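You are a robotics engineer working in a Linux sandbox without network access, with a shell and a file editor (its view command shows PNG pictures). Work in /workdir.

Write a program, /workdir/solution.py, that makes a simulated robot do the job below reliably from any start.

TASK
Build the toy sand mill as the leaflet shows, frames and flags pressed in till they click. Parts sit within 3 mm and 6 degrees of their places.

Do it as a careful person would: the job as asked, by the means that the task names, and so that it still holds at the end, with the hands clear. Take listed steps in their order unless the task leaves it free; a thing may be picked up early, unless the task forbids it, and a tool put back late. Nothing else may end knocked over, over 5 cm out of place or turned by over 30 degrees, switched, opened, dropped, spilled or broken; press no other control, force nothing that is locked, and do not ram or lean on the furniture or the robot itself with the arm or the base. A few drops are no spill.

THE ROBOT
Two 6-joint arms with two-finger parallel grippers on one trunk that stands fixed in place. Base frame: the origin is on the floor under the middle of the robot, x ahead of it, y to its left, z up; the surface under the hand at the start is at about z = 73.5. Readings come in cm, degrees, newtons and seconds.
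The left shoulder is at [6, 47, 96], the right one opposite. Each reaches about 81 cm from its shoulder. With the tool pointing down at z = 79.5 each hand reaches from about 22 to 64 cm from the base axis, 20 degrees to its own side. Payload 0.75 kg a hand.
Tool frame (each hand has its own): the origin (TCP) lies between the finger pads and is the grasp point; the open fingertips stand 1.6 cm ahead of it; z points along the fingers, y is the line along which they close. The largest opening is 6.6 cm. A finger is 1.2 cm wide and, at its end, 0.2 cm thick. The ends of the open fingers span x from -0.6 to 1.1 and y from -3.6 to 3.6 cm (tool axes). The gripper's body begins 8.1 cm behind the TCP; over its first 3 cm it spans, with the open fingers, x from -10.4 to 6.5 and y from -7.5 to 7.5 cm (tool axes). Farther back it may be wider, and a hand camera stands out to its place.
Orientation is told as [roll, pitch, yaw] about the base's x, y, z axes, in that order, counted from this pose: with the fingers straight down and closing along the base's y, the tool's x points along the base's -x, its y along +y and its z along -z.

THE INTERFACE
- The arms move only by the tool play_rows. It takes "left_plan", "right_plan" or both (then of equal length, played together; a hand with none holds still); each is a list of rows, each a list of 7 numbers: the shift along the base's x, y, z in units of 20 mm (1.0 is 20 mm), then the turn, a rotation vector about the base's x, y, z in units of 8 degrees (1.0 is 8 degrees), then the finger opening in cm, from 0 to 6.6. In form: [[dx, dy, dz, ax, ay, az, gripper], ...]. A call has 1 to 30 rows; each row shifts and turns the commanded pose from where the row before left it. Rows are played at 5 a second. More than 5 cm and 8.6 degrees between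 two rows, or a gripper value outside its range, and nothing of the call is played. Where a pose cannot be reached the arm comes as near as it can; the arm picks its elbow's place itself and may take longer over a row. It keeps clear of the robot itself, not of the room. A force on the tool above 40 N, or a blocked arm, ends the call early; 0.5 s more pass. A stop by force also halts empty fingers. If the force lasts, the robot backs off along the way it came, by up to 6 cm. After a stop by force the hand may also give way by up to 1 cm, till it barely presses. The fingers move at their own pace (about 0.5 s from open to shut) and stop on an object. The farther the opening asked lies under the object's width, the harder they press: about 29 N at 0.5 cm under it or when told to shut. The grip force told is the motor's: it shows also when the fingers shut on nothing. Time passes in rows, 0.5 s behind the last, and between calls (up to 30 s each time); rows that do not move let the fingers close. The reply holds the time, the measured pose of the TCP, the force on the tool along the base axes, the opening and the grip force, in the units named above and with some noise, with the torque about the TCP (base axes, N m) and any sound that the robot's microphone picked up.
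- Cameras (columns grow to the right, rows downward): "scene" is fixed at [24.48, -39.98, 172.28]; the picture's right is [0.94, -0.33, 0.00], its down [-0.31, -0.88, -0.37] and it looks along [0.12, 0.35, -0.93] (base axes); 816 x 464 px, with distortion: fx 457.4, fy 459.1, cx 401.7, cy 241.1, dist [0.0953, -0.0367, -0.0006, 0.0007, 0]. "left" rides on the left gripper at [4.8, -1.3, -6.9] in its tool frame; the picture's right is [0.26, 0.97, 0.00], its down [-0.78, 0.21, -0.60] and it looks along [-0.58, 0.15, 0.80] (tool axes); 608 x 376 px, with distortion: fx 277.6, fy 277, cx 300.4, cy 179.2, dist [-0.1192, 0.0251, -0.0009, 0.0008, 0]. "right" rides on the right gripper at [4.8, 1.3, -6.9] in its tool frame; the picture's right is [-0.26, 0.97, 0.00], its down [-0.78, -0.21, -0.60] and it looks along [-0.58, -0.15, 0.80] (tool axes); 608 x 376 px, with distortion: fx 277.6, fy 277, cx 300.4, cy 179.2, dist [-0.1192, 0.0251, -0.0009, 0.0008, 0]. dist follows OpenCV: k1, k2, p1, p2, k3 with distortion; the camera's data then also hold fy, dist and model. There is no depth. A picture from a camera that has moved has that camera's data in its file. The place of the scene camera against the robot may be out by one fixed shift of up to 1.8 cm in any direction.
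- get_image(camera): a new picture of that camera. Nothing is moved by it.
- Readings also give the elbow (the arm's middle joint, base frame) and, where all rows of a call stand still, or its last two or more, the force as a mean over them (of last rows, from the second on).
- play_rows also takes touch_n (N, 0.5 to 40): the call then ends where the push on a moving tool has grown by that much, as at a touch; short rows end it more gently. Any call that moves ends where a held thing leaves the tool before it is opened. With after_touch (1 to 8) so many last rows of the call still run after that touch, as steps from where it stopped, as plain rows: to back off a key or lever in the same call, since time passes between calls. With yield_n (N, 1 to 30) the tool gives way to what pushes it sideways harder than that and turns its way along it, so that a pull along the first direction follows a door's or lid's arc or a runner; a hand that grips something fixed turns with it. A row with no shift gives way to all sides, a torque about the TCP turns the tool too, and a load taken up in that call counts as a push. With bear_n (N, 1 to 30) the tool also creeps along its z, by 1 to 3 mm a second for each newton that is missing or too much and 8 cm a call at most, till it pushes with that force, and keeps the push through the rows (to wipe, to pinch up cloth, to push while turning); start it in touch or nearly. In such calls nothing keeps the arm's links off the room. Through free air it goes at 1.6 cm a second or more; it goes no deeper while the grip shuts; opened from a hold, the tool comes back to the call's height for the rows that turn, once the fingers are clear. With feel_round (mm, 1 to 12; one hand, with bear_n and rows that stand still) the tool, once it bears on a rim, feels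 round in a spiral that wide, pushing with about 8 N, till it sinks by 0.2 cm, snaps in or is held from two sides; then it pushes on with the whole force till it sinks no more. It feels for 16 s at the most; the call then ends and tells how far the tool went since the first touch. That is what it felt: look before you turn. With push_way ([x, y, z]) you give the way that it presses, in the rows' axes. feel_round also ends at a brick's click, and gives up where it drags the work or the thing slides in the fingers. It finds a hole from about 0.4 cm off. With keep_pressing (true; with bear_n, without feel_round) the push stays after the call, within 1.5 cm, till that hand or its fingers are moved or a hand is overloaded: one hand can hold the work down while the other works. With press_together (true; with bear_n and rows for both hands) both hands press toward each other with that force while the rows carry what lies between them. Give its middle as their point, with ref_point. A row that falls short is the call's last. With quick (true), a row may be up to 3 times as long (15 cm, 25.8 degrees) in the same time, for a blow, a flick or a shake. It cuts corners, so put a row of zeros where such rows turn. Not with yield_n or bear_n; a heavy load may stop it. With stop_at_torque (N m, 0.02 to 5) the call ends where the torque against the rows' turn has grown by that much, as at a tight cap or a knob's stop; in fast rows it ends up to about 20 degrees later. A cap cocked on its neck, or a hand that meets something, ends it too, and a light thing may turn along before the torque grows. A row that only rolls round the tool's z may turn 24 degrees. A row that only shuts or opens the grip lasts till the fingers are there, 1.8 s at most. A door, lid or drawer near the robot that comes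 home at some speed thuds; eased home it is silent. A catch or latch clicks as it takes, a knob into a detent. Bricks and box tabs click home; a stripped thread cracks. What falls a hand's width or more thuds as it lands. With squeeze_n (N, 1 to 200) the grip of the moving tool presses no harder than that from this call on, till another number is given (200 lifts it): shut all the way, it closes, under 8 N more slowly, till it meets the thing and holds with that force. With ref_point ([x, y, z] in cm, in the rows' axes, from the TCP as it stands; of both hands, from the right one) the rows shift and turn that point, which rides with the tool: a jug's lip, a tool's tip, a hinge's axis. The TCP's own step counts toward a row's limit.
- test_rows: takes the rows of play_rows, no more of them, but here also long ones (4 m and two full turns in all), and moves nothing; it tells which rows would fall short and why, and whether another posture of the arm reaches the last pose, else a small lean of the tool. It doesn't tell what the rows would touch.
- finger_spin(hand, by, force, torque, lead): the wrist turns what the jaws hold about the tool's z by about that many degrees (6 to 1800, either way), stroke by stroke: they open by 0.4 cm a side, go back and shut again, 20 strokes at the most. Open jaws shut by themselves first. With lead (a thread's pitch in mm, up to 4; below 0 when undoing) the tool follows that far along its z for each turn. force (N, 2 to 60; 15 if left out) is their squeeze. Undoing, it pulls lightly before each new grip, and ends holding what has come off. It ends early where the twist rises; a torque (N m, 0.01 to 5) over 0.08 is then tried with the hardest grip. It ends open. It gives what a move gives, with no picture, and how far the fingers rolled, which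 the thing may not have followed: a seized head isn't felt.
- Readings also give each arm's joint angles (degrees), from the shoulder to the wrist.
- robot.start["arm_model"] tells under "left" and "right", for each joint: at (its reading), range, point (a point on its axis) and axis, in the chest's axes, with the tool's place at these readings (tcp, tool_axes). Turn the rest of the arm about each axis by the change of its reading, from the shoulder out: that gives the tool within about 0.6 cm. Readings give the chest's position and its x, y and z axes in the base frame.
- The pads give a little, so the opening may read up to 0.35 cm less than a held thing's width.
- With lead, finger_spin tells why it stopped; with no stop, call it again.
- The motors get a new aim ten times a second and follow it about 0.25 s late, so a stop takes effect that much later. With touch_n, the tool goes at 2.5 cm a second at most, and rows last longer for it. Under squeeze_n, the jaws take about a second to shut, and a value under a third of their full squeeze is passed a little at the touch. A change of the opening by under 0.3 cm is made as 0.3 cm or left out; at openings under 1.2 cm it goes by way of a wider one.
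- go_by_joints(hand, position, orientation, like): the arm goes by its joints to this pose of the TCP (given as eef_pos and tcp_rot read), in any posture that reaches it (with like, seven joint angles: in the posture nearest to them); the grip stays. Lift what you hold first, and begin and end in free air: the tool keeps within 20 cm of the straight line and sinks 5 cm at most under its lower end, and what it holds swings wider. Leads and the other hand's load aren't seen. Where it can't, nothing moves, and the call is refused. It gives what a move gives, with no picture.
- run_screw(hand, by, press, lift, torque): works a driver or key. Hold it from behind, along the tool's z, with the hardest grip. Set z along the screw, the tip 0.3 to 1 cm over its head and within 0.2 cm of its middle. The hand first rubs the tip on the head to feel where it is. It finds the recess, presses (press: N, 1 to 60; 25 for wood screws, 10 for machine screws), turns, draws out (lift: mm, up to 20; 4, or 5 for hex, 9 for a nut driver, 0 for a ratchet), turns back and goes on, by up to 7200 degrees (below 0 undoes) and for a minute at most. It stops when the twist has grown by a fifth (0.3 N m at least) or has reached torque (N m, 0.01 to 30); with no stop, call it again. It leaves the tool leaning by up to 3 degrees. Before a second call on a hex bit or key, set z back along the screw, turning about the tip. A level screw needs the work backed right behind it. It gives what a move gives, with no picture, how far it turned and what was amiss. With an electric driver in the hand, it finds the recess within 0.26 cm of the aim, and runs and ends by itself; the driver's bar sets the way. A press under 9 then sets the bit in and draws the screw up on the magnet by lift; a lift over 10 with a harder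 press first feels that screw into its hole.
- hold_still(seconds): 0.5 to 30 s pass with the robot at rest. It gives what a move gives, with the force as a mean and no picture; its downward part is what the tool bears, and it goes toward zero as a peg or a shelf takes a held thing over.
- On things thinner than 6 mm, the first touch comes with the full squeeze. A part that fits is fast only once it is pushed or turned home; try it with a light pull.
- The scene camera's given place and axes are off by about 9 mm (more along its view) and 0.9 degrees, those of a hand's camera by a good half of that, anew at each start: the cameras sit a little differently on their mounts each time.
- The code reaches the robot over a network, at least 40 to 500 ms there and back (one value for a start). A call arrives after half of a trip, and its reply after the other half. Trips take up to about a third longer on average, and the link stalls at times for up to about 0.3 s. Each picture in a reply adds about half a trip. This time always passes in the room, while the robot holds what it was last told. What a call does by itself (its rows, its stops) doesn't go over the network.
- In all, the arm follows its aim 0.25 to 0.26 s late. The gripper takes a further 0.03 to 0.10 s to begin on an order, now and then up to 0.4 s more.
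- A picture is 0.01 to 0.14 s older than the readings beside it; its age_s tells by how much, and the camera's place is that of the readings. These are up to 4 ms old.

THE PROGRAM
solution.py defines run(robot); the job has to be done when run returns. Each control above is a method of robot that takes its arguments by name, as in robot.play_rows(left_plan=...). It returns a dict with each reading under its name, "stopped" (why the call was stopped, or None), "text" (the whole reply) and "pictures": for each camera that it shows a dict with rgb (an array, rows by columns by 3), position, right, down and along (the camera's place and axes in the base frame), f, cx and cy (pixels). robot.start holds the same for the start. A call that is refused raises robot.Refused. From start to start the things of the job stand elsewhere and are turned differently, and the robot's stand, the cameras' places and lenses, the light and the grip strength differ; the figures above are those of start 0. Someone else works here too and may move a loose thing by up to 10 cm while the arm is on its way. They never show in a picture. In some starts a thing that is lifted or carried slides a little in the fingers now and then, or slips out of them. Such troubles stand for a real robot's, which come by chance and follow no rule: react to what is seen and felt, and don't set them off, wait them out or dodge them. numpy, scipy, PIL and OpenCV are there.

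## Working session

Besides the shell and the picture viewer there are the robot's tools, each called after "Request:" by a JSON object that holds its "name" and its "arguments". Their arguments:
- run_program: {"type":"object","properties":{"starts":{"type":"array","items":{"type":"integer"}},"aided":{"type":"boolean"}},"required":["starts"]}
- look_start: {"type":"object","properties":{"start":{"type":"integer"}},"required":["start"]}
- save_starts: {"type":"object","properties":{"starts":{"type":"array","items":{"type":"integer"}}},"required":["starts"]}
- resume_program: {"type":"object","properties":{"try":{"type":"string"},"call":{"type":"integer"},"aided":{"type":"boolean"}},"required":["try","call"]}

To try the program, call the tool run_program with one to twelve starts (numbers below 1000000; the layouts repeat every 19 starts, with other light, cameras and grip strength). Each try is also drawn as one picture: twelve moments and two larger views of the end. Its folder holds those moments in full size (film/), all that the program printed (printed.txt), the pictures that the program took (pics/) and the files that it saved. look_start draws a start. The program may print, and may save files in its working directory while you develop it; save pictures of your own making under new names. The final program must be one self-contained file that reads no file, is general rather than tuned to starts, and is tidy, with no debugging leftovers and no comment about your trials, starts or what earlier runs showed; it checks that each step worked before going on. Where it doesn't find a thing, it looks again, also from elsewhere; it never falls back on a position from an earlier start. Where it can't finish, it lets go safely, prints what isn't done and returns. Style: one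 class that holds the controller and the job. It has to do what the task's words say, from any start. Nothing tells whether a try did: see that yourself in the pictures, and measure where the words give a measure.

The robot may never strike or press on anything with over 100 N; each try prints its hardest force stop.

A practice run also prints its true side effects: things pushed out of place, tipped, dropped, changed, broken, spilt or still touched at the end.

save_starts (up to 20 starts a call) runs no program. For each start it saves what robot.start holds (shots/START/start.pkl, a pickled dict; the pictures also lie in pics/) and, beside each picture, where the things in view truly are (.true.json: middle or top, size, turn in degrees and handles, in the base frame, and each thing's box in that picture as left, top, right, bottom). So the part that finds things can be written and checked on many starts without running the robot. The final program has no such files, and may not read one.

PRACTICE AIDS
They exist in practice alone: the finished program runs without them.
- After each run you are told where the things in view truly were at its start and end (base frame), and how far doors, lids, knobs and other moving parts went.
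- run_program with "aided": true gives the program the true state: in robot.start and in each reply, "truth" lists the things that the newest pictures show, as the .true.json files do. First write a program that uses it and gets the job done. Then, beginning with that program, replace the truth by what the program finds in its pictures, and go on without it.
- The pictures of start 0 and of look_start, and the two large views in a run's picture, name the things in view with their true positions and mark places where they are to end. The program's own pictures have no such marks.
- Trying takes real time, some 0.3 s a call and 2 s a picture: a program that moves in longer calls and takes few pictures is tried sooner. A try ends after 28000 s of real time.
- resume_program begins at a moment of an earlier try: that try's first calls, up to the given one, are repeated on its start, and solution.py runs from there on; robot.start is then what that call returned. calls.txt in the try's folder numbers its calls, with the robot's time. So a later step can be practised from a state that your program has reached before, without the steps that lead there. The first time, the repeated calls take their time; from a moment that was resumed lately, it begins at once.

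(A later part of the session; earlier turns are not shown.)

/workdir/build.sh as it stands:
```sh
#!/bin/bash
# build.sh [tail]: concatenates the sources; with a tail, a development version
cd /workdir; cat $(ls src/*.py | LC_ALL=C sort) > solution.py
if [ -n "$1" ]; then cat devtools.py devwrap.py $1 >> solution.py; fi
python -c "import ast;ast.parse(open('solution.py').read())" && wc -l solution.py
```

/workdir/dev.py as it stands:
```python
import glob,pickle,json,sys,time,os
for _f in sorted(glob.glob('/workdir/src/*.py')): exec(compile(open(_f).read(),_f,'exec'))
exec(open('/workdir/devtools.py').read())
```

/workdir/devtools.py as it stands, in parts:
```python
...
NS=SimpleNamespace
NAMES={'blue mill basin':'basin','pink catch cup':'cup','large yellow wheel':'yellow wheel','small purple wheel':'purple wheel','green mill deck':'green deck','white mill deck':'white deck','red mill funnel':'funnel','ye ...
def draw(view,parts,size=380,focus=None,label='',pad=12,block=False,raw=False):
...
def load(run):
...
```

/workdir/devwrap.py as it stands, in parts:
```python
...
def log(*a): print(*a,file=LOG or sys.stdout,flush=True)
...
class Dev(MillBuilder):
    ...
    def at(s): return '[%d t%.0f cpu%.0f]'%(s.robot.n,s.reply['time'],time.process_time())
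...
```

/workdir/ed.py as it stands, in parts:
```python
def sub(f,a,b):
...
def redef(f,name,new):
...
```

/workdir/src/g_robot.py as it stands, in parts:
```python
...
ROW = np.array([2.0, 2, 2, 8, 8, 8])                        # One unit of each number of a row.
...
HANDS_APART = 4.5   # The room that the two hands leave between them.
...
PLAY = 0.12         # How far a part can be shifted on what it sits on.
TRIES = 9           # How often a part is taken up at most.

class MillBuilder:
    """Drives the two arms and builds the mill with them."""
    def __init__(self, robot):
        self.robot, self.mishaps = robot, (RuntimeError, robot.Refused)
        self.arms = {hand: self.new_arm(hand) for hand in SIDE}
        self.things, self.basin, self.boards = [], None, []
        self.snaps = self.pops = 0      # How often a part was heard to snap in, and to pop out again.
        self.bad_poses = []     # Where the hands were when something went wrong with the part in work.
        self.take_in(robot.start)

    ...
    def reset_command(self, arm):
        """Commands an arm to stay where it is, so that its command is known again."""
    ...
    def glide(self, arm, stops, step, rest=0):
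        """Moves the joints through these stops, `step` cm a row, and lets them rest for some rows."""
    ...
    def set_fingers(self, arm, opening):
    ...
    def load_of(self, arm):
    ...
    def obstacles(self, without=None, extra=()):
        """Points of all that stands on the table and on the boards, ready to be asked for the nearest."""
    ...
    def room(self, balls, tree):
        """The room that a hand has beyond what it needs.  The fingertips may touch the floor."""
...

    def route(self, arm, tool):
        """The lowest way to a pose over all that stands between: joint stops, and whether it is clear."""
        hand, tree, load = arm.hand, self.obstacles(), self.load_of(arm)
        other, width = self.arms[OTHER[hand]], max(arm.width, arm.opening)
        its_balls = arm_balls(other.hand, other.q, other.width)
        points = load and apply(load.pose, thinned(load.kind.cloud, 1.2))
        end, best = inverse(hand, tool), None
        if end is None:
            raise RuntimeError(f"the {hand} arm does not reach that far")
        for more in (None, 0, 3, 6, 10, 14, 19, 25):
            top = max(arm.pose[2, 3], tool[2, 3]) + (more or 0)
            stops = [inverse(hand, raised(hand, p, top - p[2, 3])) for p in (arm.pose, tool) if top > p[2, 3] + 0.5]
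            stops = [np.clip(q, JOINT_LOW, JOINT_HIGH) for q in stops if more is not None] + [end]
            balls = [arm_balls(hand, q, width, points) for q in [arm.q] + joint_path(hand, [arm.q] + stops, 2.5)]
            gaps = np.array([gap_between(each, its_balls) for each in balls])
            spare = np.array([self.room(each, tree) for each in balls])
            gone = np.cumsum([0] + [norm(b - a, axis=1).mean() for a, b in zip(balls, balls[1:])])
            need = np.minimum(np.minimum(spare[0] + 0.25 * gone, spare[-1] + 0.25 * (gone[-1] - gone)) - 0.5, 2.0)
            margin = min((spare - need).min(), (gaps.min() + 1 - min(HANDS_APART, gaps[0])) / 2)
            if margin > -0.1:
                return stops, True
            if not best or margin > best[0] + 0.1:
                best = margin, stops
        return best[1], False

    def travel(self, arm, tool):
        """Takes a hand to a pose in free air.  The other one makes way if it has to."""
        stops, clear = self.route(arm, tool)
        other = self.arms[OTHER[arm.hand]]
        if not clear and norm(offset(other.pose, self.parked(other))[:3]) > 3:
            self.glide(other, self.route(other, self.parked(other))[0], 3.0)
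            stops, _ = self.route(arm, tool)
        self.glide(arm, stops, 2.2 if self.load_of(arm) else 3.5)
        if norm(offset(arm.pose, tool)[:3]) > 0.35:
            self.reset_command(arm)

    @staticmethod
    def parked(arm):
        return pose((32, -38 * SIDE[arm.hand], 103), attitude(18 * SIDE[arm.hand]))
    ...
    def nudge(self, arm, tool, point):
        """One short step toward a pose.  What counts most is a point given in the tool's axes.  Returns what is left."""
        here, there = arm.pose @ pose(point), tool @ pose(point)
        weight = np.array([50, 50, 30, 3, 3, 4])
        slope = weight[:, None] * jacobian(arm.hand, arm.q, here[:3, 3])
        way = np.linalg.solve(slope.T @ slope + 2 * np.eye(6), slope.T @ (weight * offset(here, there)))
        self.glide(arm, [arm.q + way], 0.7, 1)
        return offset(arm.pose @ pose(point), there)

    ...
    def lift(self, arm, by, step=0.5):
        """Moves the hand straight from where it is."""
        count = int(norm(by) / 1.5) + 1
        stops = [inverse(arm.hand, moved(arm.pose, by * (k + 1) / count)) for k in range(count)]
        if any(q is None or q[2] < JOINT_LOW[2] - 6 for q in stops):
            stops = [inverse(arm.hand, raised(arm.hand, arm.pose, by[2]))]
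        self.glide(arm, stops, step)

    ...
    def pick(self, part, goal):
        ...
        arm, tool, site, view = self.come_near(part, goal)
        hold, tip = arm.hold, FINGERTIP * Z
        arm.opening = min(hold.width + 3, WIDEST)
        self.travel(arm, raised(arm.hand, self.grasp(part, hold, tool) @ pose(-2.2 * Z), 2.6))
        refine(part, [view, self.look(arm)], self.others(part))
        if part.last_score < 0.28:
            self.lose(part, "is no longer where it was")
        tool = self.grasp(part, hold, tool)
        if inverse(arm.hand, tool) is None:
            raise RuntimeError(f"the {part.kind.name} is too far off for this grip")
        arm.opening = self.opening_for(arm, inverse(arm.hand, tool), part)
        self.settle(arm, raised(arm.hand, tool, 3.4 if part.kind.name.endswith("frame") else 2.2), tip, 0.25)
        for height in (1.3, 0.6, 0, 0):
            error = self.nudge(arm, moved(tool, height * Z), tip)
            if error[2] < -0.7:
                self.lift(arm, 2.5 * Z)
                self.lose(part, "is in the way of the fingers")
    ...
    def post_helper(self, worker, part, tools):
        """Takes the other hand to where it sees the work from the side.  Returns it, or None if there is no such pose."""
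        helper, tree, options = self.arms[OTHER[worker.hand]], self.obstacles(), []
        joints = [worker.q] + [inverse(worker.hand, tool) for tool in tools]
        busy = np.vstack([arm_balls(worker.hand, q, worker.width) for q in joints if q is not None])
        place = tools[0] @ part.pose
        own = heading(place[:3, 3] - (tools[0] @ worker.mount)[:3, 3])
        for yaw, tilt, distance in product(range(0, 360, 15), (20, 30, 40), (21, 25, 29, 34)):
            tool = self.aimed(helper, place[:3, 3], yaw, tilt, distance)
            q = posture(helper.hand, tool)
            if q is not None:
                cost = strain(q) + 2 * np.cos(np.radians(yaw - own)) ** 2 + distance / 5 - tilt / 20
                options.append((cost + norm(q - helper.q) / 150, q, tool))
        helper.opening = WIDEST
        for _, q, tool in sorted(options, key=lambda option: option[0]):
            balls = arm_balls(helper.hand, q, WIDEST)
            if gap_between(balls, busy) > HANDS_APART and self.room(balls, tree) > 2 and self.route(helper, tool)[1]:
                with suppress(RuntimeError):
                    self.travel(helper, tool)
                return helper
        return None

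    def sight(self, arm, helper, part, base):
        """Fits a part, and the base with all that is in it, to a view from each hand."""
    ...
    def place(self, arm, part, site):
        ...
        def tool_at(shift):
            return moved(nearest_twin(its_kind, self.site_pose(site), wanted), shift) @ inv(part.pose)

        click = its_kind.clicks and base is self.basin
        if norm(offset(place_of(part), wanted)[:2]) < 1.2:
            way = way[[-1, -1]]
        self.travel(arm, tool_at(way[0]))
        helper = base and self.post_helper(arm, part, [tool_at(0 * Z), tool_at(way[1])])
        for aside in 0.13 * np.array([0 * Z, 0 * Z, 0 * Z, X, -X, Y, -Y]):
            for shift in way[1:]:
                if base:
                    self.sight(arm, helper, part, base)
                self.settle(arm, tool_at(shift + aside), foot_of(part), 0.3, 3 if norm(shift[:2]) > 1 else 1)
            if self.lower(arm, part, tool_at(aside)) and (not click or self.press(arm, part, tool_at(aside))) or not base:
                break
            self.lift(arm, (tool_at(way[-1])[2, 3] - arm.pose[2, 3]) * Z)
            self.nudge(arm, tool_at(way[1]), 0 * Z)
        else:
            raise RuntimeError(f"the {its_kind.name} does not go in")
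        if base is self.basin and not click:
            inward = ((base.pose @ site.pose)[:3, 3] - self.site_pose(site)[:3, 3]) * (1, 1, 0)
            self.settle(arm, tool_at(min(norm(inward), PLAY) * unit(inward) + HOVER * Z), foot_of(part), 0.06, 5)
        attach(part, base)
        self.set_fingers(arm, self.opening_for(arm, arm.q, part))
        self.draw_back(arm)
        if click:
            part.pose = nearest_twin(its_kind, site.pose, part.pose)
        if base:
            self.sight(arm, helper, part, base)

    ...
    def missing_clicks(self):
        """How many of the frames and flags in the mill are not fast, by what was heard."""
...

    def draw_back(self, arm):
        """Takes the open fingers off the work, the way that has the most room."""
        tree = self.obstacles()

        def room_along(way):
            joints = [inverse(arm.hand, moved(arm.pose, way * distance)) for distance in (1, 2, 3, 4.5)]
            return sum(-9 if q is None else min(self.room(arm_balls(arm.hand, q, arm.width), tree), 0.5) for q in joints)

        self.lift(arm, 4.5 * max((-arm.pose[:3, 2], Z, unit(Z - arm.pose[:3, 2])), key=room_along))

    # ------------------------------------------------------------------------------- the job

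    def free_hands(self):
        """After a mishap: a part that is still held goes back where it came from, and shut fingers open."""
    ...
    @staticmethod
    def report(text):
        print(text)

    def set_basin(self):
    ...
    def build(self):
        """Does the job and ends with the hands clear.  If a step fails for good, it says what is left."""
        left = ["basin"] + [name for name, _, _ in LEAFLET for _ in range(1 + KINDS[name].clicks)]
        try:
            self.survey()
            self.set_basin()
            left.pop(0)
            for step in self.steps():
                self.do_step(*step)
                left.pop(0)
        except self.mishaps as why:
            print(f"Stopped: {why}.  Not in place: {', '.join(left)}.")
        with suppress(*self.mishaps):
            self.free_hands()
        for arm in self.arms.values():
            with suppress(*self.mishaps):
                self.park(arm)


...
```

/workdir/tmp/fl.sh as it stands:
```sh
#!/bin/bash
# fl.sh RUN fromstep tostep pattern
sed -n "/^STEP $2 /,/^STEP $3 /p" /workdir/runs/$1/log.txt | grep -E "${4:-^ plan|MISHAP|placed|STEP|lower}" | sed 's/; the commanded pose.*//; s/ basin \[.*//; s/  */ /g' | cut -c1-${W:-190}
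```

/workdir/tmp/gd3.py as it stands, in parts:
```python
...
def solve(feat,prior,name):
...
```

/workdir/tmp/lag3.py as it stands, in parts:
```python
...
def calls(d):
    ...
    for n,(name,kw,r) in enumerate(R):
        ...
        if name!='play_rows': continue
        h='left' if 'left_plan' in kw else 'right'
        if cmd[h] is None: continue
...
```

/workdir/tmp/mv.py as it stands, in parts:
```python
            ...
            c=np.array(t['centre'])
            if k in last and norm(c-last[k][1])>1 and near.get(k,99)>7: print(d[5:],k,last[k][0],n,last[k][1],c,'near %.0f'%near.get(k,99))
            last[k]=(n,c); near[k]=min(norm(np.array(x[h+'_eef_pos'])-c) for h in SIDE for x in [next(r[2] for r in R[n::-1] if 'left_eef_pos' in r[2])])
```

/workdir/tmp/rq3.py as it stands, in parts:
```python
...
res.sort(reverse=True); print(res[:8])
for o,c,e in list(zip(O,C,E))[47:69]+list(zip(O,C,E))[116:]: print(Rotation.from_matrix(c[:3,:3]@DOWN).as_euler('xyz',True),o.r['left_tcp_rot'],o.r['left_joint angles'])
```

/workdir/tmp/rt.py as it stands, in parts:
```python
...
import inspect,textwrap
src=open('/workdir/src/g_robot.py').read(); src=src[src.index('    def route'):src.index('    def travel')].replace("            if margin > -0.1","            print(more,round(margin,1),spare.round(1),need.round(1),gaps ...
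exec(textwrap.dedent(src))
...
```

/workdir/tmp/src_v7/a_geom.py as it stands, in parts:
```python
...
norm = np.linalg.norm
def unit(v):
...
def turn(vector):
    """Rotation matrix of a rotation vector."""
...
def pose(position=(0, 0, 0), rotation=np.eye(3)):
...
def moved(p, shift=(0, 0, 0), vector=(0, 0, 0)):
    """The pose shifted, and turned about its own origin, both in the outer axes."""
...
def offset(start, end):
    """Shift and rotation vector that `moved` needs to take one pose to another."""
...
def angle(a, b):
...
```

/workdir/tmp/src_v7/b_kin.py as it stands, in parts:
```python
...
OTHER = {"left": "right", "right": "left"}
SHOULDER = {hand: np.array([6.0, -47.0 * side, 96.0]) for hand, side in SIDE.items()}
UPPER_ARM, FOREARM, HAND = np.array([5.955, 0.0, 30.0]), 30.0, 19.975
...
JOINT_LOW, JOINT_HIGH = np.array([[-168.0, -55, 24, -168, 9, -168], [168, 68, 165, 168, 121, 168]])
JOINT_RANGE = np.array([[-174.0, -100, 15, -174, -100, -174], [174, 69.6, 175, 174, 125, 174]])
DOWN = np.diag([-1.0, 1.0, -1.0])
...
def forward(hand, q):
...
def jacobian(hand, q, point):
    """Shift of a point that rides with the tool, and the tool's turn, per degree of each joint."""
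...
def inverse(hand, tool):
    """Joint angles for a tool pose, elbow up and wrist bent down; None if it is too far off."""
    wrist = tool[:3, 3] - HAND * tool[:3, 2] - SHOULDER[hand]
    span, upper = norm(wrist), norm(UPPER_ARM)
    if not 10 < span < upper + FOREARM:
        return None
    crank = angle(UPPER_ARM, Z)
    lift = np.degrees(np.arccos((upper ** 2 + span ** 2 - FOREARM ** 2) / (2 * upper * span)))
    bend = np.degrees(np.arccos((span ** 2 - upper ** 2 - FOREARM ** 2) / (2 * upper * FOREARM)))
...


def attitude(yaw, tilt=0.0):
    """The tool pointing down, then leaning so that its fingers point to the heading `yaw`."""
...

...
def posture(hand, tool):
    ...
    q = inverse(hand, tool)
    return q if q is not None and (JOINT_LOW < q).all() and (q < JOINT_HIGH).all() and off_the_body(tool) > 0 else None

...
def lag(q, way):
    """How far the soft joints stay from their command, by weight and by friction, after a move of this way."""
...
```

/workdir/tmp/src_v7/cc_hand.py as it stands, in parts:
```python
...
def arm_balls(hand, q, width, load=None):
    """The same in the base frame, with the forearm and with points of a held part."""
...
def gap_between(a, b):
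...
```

```bash
cd /workdir && sed -i 's/near.get(k,99)>7/near.get(k,99)>4/; s/last\[k\]\[1\])>1 and/last[k][1])>.6 and abs(c[2]-last[k][1][2])<.5 and/' tmp/mv.py && python tmp/mv.py 018 023 024 | head -30; grep -E 'MISHAP|search|^ plan' runs/023_start35/log.txt | tail -9 | tr -s ' ' | cut -c1-170;  W=170 tmp/fl.sh 024_start28 10 11 'plan|picked|MISHAP|search|nudge|fit' | grep -B14 'not caught' | tail -15
```

```text
018_start1 blue mill basin 30 31 [49.7 -7.  74.3] [50.3 -6.9 74.3] near 7
018_start1 blue mill basin 31 32 [50.3 -6.9 74.3] [51.6 -6.9 74.3] near 7
018_start1 blue mill basin 32 33 [51.6 -6.9 74.3] [57.  -6.6 74.3] near 6
018_start1 blue mill basin 58 59 [56.7 -6.9 76.4] [40.2 -7.1 76.4] near 4
018_start1 red mill funnel 575 576 [ 40.6 -38.5  77.2] [ 39.8 -38.4  77.2] near 24
018_start1 yellow mill sieve 575 576 [ 59.1 -43.1  75.7] [ 58.4 -43.2  75.7] near 10
018_start1 wheel board 575 576 [ 49.5 -32.   76. ] [ 48.7 -32.   76. ] near 15
018_start13 blue mill basin 44 45 [35.3  1.5 75.6] [35.2  0.9 75.6] near 4
018_start13 white mill deck 403 404 [35.4  0.8 90.7] [35.9  1.4 90.8] near 8
018_start13 white mill deck 410 411 [36.   1.9 90.8] [35.3  1.  90.9] near 8
018_start13 white mill deck 413 414 [35.3  1.  90.9] [35.7  1.5 90.7] near 8
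018_start13 white mill deck 438 439 [36.2  2.  90.9] [35.6  1.4 90.8] near 8
018_start13 white mill deck 468 469 [36.1  2.  90.9] [35.5  1.4 90.8] near 8
018_start14 blue mill basin 40 41 [54.7 -2.2 76.7] [35.6 -2.  77. ] near 5
018_start14 blue mill basin 43 44 [35.5 -3.  75.3] [35.5 -3.6 75.2] near 4
018_start17 blue mill basin 44 45 [35.4  0.3 75.7] [35.2  0.9 75.7] near 4
018_start3 blue mill basin 41 42 [47.7  3.9 77. ] [35.3  3.  77.2] near 4
018_start3 blue mill basin 44 45 [35.2  2.  75.3] [35.1  1.4 75.2] near 4
018_start8 blue mill basin 44 45 [40.  -2.9 75.3] [40.  -3.6 75.2] near 4
018_start8 red mill funnel 393 394 [ 40.7 -34.4  77.2] [ 40.9 -33.6  77.2] near 6
018_start8 ('green flag', 0) 393 394 [ 62.  -18.8  74.4] [ 62.5 -18.3  74.4] near 31
018_start8 wheel board 393 394 [ 49.1 -27.5  76. ] [ 49.5 -26.7  76. ] near 16
018_start8 ('green flag', 1) 418 419 [ 40.5 -41.8  75.5] [ 41.  -41.4  75.4] near 4
023_start10 ('green flag', 0) 457 458 [38.5 -3.6 96. ] [38.5 -3.  96. ] near 5
023_start10 ('green flag', 0) 469 470 [38.6 -4.  96.5] [38.5 -3.5 96.1] near 4
023_start18 ('green flag', 1) 509 510 [38.8 -8.2 95.8] [38.9 -7.4 95.9] near 4
023_start18 ('green flag', 1) 522 523 [38.8 -8.1 96. ] [39.  -7.5 96. ] near 4
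023_start18 ('green flag', 1) 527 528 [39.1 -7.3 96.4] [38.9 -8.7 96.6] near 4
023_start18 ('green flag', 0) 630 631 [33.1 -1.3 96.3] [33.1 -2.7 96.6] near 4
023_start18 ('green flag', 0) 643 644 [33.2 -1.2 96.4] [33.  -2.5 96.6] near 4
 plan [458 t683 cpu164] flag [ 54.51 -22.78 78.78] right [ 54.1 -23. 83.1] yaw25 tilt19 roll0 w 0.2 direct
 plan [492 t727 cpu186] flag [ 62.38 -38.77 73.69] right [ 63.4 -37.4 75.5] yaw-94 tilt-1 roll-0 w 0.6 via [ 48.83 -28.69 75.03] [ -0. -129.5 125. ]
MISHAP [503 t764 cpu188] the flag was not caught by the fingers
 search flag ('m0.80 d0.21', array([ 62.4 , -38.67, 74.03]), 91)
 plan [509 t776 cpu215] flag [ 62.4 -38.67 74.03] right [ 63.1 -36.4 75.3] yaw88 tilt-14 roll-15 w 0.6 via [ 33.55 -51.02 74.13] [-86.8 -35.9 34.7]
 plan [537 t846 cpu222] flag [ 31.92 -47.96 74.17] right [ 31.6 -49. 74.8] yaw135 tilt-47 roll-0 w 0.6 via [10. 4.2 2.1] [ -0. -0. -135.]
 plan [573 t901 cpu226] flag [ 54.91 -23.29 79.11] right [ 54.6 -23.7 83.4] yaw45 tilt21 roll1 w 0.2 direct
 plan [614 t956 cpu233] funnel [ 37.32 -38.68 76.81] right [ 37.6 -38.6 79.6] yaw45 tilt1 roll1 w 5.8 direct
 plan [659 t1019 cpu242] sieve [ 50.75 -44. 74.56] right [ 51.1 -44. 76.3] yaw0 tilt-0 roll-0 w 1.2 direct
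 fit#95 flag held s0.86 n121 [ 0.04 -0.01 -0.04 1.91 1. 1.45] | base s0.81 [-0.02 0.02 -0.04 -0.07 0.07 0.05] | views [0.84 0.82]
 nudge [-0.09 0.08 0.12 0.72 0.72 0.42]
 nudge [-0.12 -0.03 0.12 0.42 0.59 0.17]
 fit#96 flag held s0.81 n112 [-0.01 -0.01 0.05 0.19 -0.7 -0.1 ] | base s0.80 [ 0.04 0.01 0.01 0.02 -0. 0.04] | views [0.83 0.79]
 nudge [-0.11 0.09 0.02 -0.06 0.49 0.09]
 fit#97 flag s0.89 n149 [ 0.07 0.06 -0.12 -0.85 -0.17 2.87] | base s0.83 [-0.03 -0.01 -0.02 -0.17 -0.18 -0.24] | views [0.85 0.85]
 plan [525 t769 cpu159] flag [ 52.78 -28.28 78.7 ] right [ 52.3 -28.2 83. ] yaw2 tilt20 roll-2 w 0.2 direct
 fit#98 flag s0.87 n65 [ 0.08 0.19 -0.24 1.24 1.22 11.33] | views [0.87]
 fit#99 flag s0.83 n63 [ 0.1 0.2 -0.3 1.25 1.43 10.35] | views [0.83]
 fit#100 flag s0.84 n146 [-0.21 0.01 0.13 0.23 -0.01 -1.54] | views [0.81 0.86]
 nudge [ 0.08 -0.07 0.09 -0.32 -0.33 -0.42]
 nudge [-0.05 -0.07 0.06 -0.23 -0.21 -0.15]
 nudge [-0.13 0.04 0.04 0.07 -0.13 -0.01]
 nudge [ 0.01 0.03 0.04 0.07 -0.35 0.2 ]
MISHAP [535 t784 cpu160] the flag was not caught by the fingers
```

```bash
cd /workdir && python - <<'E'
exec(open('dev.py').read())
R=load('024_start28')
for n in (434,435):
    kw=R[n][1]; print(n,np.sum(kw['right_plan'],0)[:6]*ROW,len(kw['right_plan'])); r=R[n][2]; print({k:r[k] for k in r if k.endswith(('force','angles','eef_pos')) and 'grasp' not in k})
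E
grep BASIN runs/024_start28/log.txt
```

```text
434 [0. 0. 0. 0. 0. 0.] 2
{'left_eef_pos': [51.58, -5.59, 86.28], 'left_wrist_force': [-2.6, 2.1, 2.1], 'left_mean force': [-2.76, 2.6, 0.97], 'left_joint angles': [41.1, 65.9, 0.0, 27.3, 34.1, 60.1, -57.9], 'right_eef_pos': [54.16, -26.52, 79.14], 'right_wrist_force': [-9.0, -7.8, 3.3], 'right_mean force': [-11.65, -8.76, 3.09], 'right_joint angles': [36.6, 67.1, 0.0, 40.8, -38.3, 98.7, 126.2]}
435 [ 0.05  3.37  5.73  1.63 -2.48 -0.77] 12
{'left_eef_pos': [51.56, -5.6, 86.25], 'left_wrist_force': [-2.9, 2.2, 1.1], 'left_joint angles': [41.1, 65.9, 0.0, 27.3, 34.1, 60.1, -57.9], 'right_eef_pos': [54.38, -23.14, 84.66], 'right_wrist_force': [-9.4, -8.6, 0.3], 'right_joint angles': [38.9, 70.1, 0.0, 23.2, -39.0, 109.7, 121.0]}
BASIN [31 t40 cpu84] [array([-0.06,  0.15, -0.54, -1.03,  2.75, -0.25]), array([-1.14, -0.17,  0.7 ,  3.43, -0.48,  2.14])]
```

```bash
cd /workdir && python - <<'E'
from ed import sub,redef
K='src/b_kin.py'; G='src/g_robot.py'
sub(K,'''    """Joint angles for a tool pose, elbow up and wrist bent down; None if it is too far off."""
    wrist = tool[:3, 3] - HAND * tool[:3, 2] - SHOULDER[hand]
    span, upper = norm(wrist), norm(UPPER_ARM)
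    if not 10 < span < upper + FOREARM:
        return None
    crank = angle(UPPER_ARM, Z)
''','''    """Joint angles for a tool pose, elbow up and wrist bent down.  If it is too far off, the arm points at it."""
    wrist = tool[:3, 3] - HAND * tool[:3, 2] - SHOULDER[hand]
    upper, crank = norm(UPPER_ARM), angle(UPPER_ARM, Z)
    span = min(max(norm(wrist), 5), upper + FOREARM - 1e-6)
''')
sub(K,'[[-174.0, -100, 15,','[[-174.0, -100, 17,')
sub(K,'return q if q is not None and (JOINT_LOW','return q if (JOINT_LOW')
sub(K,'''def attitude(''','''def overstretched(q):
    return q[2] < JOINT_RANGE[0, 2]


def attitude(''')
sub(G,'''        if end is None:
            raise''','''        if overstretched(end):
            raise''')
sub(G,'any(q is None or q[2] < JOINT_LOW[2] - 6 for q in stops)','any(map(overstretched, stops))')
sub(G,'if inverse(arm.hand, tool) is None:','if overstretched(inverse(arm.hand, tool)):')
sub(G,'''        joints = [worker.q] + [inverse(worker.hand, tool) for tool in tools]
        busy = np.vstack([arm_balls(worker.hand, q, worker.width) for q in joints if q is not None])
''','''        joints = [worker.q] + [inverse(worker.hand, tool) for tool in (*tools, moved(tools[0], 4.5 * Z))]
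        busy = np.vstack([arm_balls(worker.hand, q, worker.width) for q in joints])
''')
sub(G,'''        slope = weight[:, None] * jacobian(arm.hand, arm.q, here[:3, 3])
        way = np.linalg.solve(slope.T @ slope + 2 * np.eye(6), slope.T @ (weight * offset(here, there)))
''','''        slope = np.vstack([weight[:, None] * jacobian(arm.hand, arm.q, here[:3, 3]), 1.4 * np.eye(6)])
        limits = tuple(JOINT_RANGE + arm.bias + lag(arm.q, 0.0) - arm.q)
        way = lsq_linear(slope, np.r_[weight * offset(here, there), np.zeros(6)], limits, "bvls").x
''')
redef(G,'draw_back','''    def draw_back(self, arm):
        """Takes the open fingers off the work, the way that has the most room."""
        tree, its_balls = self.obstacles(), self.other_arm(arm)

        def room_along(way):
            joints = [inverse(arm.hand, moved(arm.pose, way * distance)) for distance in (1, 2, 3, 4.5)]
            balls = [arm_balls(arm.hand, q, arm.width) for q in joints]
            rooms = [min(self.room(each, tree), gap_between(each, its_balls) / 8, 0.5) for each in balls]
            return sum(rooms) - 9 * sum(map(overstretched, joints))

        self.lift(arm, 4.5 * max((-arm.pose[:3, 2], Z, unit(Z - arm.pose[:3, 2])), key=room_along))
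''')
sub(G,'''        other, width = self.arms[OTHER[hand]], max(arm.width, arm.opening)
        its_balls = arm_balls(other.hand, other.q, other.width)
''','''        its_balls, width = self.other_arm(arm), max(arm.width, arm.opening)
''')
sub(G,'''    def route(self''','''    def other_arm(self, arm):
        other = self.arms[OTHER[arm.hand]]
        return arm_balls(other.hand, other.q, other.width)

    def route(self''')
sub(G,'(gaps.min() + 1 - min(HANDS_APART, gaps[0])) / 2)','(gaps.min() + 1 - min(HANDS_APART, gaps[0])) / 2)')
sub(G,'''        other = self.arms[OTHER[arm.hand]]
        if not clear and norm(offset(other.pose, self.parked(other))[:3]) > 3:
''','''        other = self.arms[OTHER[arm.hand]]
        close = gap_between(arm_balls(arm.hand, arm.q, arm.width), self.other_arm(arm)) < HANDS_APART - 1.5
        if (close or not clear) and norm(offset(other.pose, self.parked(other))[:3]) > 3:
''')
sub(G,'''        for aside in 0.13 * np.array([0 * Z, 0 * Z, 0 * Z, X, -X, Y, -Y]):
''','''        back = unit((SHOULDER[arm.hand] - wanted[:3, 3]) * (1, 1, 0))
        for aside in (size * turn(by * Z) @ back for size, by in AIMS):
''')
sub(G,'''TRIES = 9 ''','''# How far beside its place a part is aimed, try after try, and which way, counted from that to the shoulder.
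AIMS = (0.03, 0), (0.1, 0), (0.03, 0), (0.14, 70), (0.14, -70), (0.17, 0), (0.1, 180)
TRIES = 9 ''')
sub(G,'''        if base is self.basin and not click:
            inward''','''        if base is self.basin and not click:
            self.sight(arm, helper, part, base)
            inward''')
sub(G,'(RuntimeError, robot.Refused)','(RuntimeError, ValueError, cv2.error, robot.Refused)')
E
grep -n "import" src/a_geom.py; grep -n "is None\|is not None" src/g_robot.py | grep -E "q |inverse"; sed -n 1,22p src/a_geom.py; tail -22 devwrap.py; cat t_full.py
```

```text
7:from contextlib import suppress
8:from copy import copy
9:from functools import lru_cache
10:from itertools import product
11:from types import SimpleNamespace
13:import cv2
14:import numpy as np
15:from scipy.optimize import least_squares
16:from scipy.spatial import cKDTree
17:from scipy.spatial.distance import cdist
18:from scipy.spatial.transform import Rotation
214:            if q is not None and tool[2, 3] > TABLE + 12.5:
230:            if tool is None or self.room(arm_balls(arm.hand, inverse(arm.hand, tool), WIDEST), tree) < 1:
297:            stops = [np.clip(q, JOINT_LOW, JOINT_HIGH) for q in stops if more is not None] + [end]
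610:            if q is not None:
"""Builds the toy sand mill with two arms, guided by the hand cameras.

Every part has a small mesh.  The meshes are fitted to the edges in the pictures, which tells
where a part lies against the fingers and where a held part hangs against the mill.
Lengths are in cm, angles in degrees, poses are 4 x 4 matrices.
"""
from contextlib import suppress
from copy import copy
from functools import lru_cache
from itertools import product
from types import SimpleNamespace

import cv2
import numpy as np
from scipy.optimize import least_squares
from scipy.spatial import cKDTree
from scipy.spatial.distance import cdist
from scipy.spatial.transform import Rotation

# ------------------------------------------------------------------------------------- poses

X, Y, Z = np.eye(3)
    def nudge(s,arm,*a):
        e=super().nudge(arm,*a); getattr(s,'trace',None) or log('    nudge',e); return e
    def push(s,arm,q,point,force,*a):
        super().push(arm,q,point,force,*a); log('   push',s.at(),force,apply(arm.pose@inv(forward(arm.hand,q)),point)-point,offset(forward(arm.hand,q),arm.pose),s.reply[arm.hand+'_wrist_force'],'w',arm.width)
    def place(s,arm,part,site):
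        try: return super().place(arm,part,site)
        finally: log(' placed',s.at(),part.kind.name,misfit(part.kind,place_of(part),s.site_pose(site)),ps(part.pose),s.true(part.kind.name))
    def true(s,name):
        T=getattr(s.robot,'seen',[]); B=[t for t in T if 'basin' in t['name']]; P=[t for t in T if NAMES.get(t['name'])==name]
        if not B: return 'ABS '+' '.join('%s y%.0f t%d'%(t['centre'],t['yaw'],t['tilt']) for t in P)
        b=pose(np.array(B[0]['centre'])-.8*Z,turn(Z*B[0]['yaw']))
        return 'TRUE '+' '.join('%s y%.0f t%d'%(apply(inv(b),t['centre']),wrap(t['yaw']-B[0]['yaw']),t['tilt']) for t in P)+' basin %s %s'%(B[0]['centre'],B[0]['yaw'])
    def do_step(s,*a):
        s.save('step%d'%s.k); log('STEP',s.k,a[0].name,s.at())
        try: super().do_step(*a)
        except RuntimeError as e:
            if a[0].name not in ('flag','cup','yellow wheel','purple wheel'): raise
            s.report('GIVEN UP'); s.free_hands()
            for t in [t for t in s.things if t.kind is a[0] and t.seat is None][:1]: s.things=[x for x in s.things if x is not t]
        s.k+=1
    def set_basin(s):
        s.save('basin'); log('BASIN',s.at(),[a.bias for a in s.arms.values()]); super().set_basin()

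def run(robot):
    cv2.setNumThreads(1); b=Dev(robot)
    try: b.build()
    except Exception: log(traceback.format_exc()); print('FAILED at step',b.k,traceback.format_exc().split('\n')[-2])
    log('END',b.at()); print(b.at(),'; '.join(b.notes)[:600])
```

```bash
cd /workdir && python - <<'E'
from ed import sub,redef
G='src/g_robot.py'
sub('src/a_geom.py','import least_squares','import least_squares, lsq_linear')
redef(G,'travel','''    def travel(self, arm, tool):
        """Takes a hand to a pose in free air.  The other one, if it is empty, makes way where it has to."""
        stops, clear = self.route(arm, tool)
        other = self.arms[OTHER[arm.hand]]
        close = gap_between(arm_balls(arm.hand, arm.q, arm.width), self.other_arm(arm)) < HANDS_APART - 1.5
        if (close or not clear) and not self.load_of(other) and norm(offset(other.pose, self.parked(other))[:3]) > 3:
            with suppress(RuntimeError):
                self.glide(other, self.route(other, self.parked(other))[0], 3.0)
            stops, _ = self.route(arm, tool)
        self.glide(arm, stops, 2.2 if self.load_of(arm) else 3.5)
        if norm(offset(arm.pose, tool)[:3]) > 0.35:
            self.reset_command(arm)
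''')
sub(G,'''    def report(text):
        print(text)
''','''    def report(mishap):
        print(f"Trying again: {mishap}.")
''')
sub(G,'''        with suppress(*self.mishaps):
            self.free_hands()
''','''        if self.missing_clicks() > 0:
            print("Not done: a frame or a flag has popped loose again.")
        with suppress(*self.mishaps):
            self.free_hands()
''')
exec(open('dev.py').read())
for run,a,b in (('024_start33',0,999),('023_start19',250,262)):
    R=load(run)
    n=[n for n,r in enumerate(R) if r[2].get('stopped')][0]
    for k in range(n-4,n+2):
        r=R[k][2]; print(run,k,R[k][0],len(R[k][1].get('left_plan',[])),r.get('time'),r.get('left_eef_pos'),r.get('left_tcp_rot'),r.get('left_width'),[(t['centre'],t['tilt']) for t in r.get('truth',[]) if 'green mill' in t['name']])
E
```

```text
024_start33 212 play_rows 3 389.2 [37.36, 27.61, 77.04] [0.0, -6.9, -87.8] 6.59 [([37.4, 28.0, 75.0], 0)]
024_start33 213 play_rows 2 390.5 [37.4, 27.56, 76.62] [0.4, -7.0, -87.9] 6.59 [([37.4, 28.0, 75.0], 0)]
024_start33 214 play_rows 2 392.0 [37.36, 27.53, 76.48] [0.3, -7.1, -87.9] 5.51 [([37.4, 28.0, 75.0], 0)]
024_start33 215 play_rows 3 393.5 [37.36, 27.52, 76.49] [0.3, -7.0, -88.0] 5.11 [([37.2, 28.0, 75.0], 0)]
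024_start33 216 play_rows 6 396.3 [37.57, 27.3, 78.98] [0.5, -7.4, -88.5] 0.0 [([37.3, 28.0, 75.0], 0)]
024_start33 217 go_by_joints 0 397.5 [37.57, 27.31, 78.98] [0.5, -7.4, -88.5] 0.0 [([37.3, 28.0, 75.0], 0)]
023_start19 255 play_rows 3 391.1 [31.56, 23.4, 76.33] [1.5, -9.0, -79.3] 5.1 [([31.7, 24.0, 75.0], 0)]
023_start19 256 play_rows 6 393.0 [31.66, 23.4, 78.73] [1.7, -9.1, -79.2] 5.1 [([31.8, 23.9, 77.4], 0)]
023_start19 257 get_image 0 None None None None [([31.8, 23.9, 77.4], 0)]
023_start19 258 play_rows 0 397.2 [31.71, 23.37, 78.84] [1.8, -9.2, -79.2] 5.1 [([31.8, 23.9, 77.5], 0)]
023_start19 259 play_rows 19 399.5 [30.46, 24.49, 87.36] [2.3, -9.4, -79.1] 0.0 [([31.0, 24.2, 75.0], 0)]
023_start19 260 go_by_joints 0 400.4 [30.46, 24.49, 87.36] [2.3, -9.4, -79.1] 0.0 [([31.0, 24.2, 75.0], 0)]
```

```bash
cd /workdir && cat > t_drop.py <<'E'

import os
class Drop(Dev):
    def __init__(s,robot):
        super().__init__(robot); n=int(os.getcwd().split('start')[-1]); s.rng=np.random.default_rng(n)
        s.drops=set(([0,3,5,9,11],[1,7,10,12],[2,3,8,11,12],[0,6,7,9,12])[n%4])
    def pick(s,part,goal):
        arm,site=super().pick(part,goal)
        if s.k in s.drops and site is goal and part is not s.basin:
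            s.drops.remove(s.k); h=s.rng.uniform(0.1,4); s.lift(arm,h*Z); s.set_fingers(arm,arm.width+1.2); s.lift(arm,3*Z); s.set_fingers(arm,0.0)
            raise RuntimeError('DROP%.0f'%h)
        return arm,site
    def report(s,x):
        super().report(x); s.notes[-1]=s.notes[-1].replace('the ','').replace('cannot be taken to its place from where it seems to lie','NOPLAN')[:40]
def run(robot):
    cv2.setNumThreads(1); b=Drop(robot)
    try: b.build()
    except Exception: log(traceback.format_exc()); print('FAILED at step',b.k,traceback.format_exc().split('\n')[-2])
    log('END',b.at()); print(b.at(),'; '.join(b.notes)[:700])
E
./build.sh t_drop.py; python tmp/names.py | grep -v "unused local" | head -4; python - <<'E'
exec(open('/workdir/dev.py').read())
q=np.array([51.8,57.5,18.4,18.7,107.4,-84.5]); arm=NS(hand='right',q=q,pose=forward('right',q),bias=np.zeros(6))
s=NS(glide=lambda arm,st,*a:print(st[0]-q,offset(forward('right',st[0]),tool)))
for d in ([.3,.3,0],[-.3,-.3,0]):
    tool=moved(arm.pose,np.array(d)); MillBuilder.nudge(s,arm,tool,0*Z)
print(inverse('right',moved(arm.pose,np.array([5,5,0.]))))
E
```

```text
2075 solution.py
unused globals {'KU', 'io', 'load', 'pic', 'run', 'sheet', 'true_things', 'draw'}
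MillBuilder unused methods set()
attrs {'basin', 'reply', 'mishaps', 'arms', 'pops', 'boards', 'things', 'bad_poses', 'robot', 'snaps'}
Rec unused methods {'__getattr__'}
[-0.09  0.38 -0.77  0.03 -0.71 -0.09] [ 0.01  0.01  0.01 -0.91  0.6   0.21]
[ 0.09 -0.38  0.77 -0.03  0.71  0.09] [-0.01 -0.01 -0.01  0.91 -0.6  -0.21]
[ 51.06  62.87  11.25  18.86 109.32 -84.61]
```

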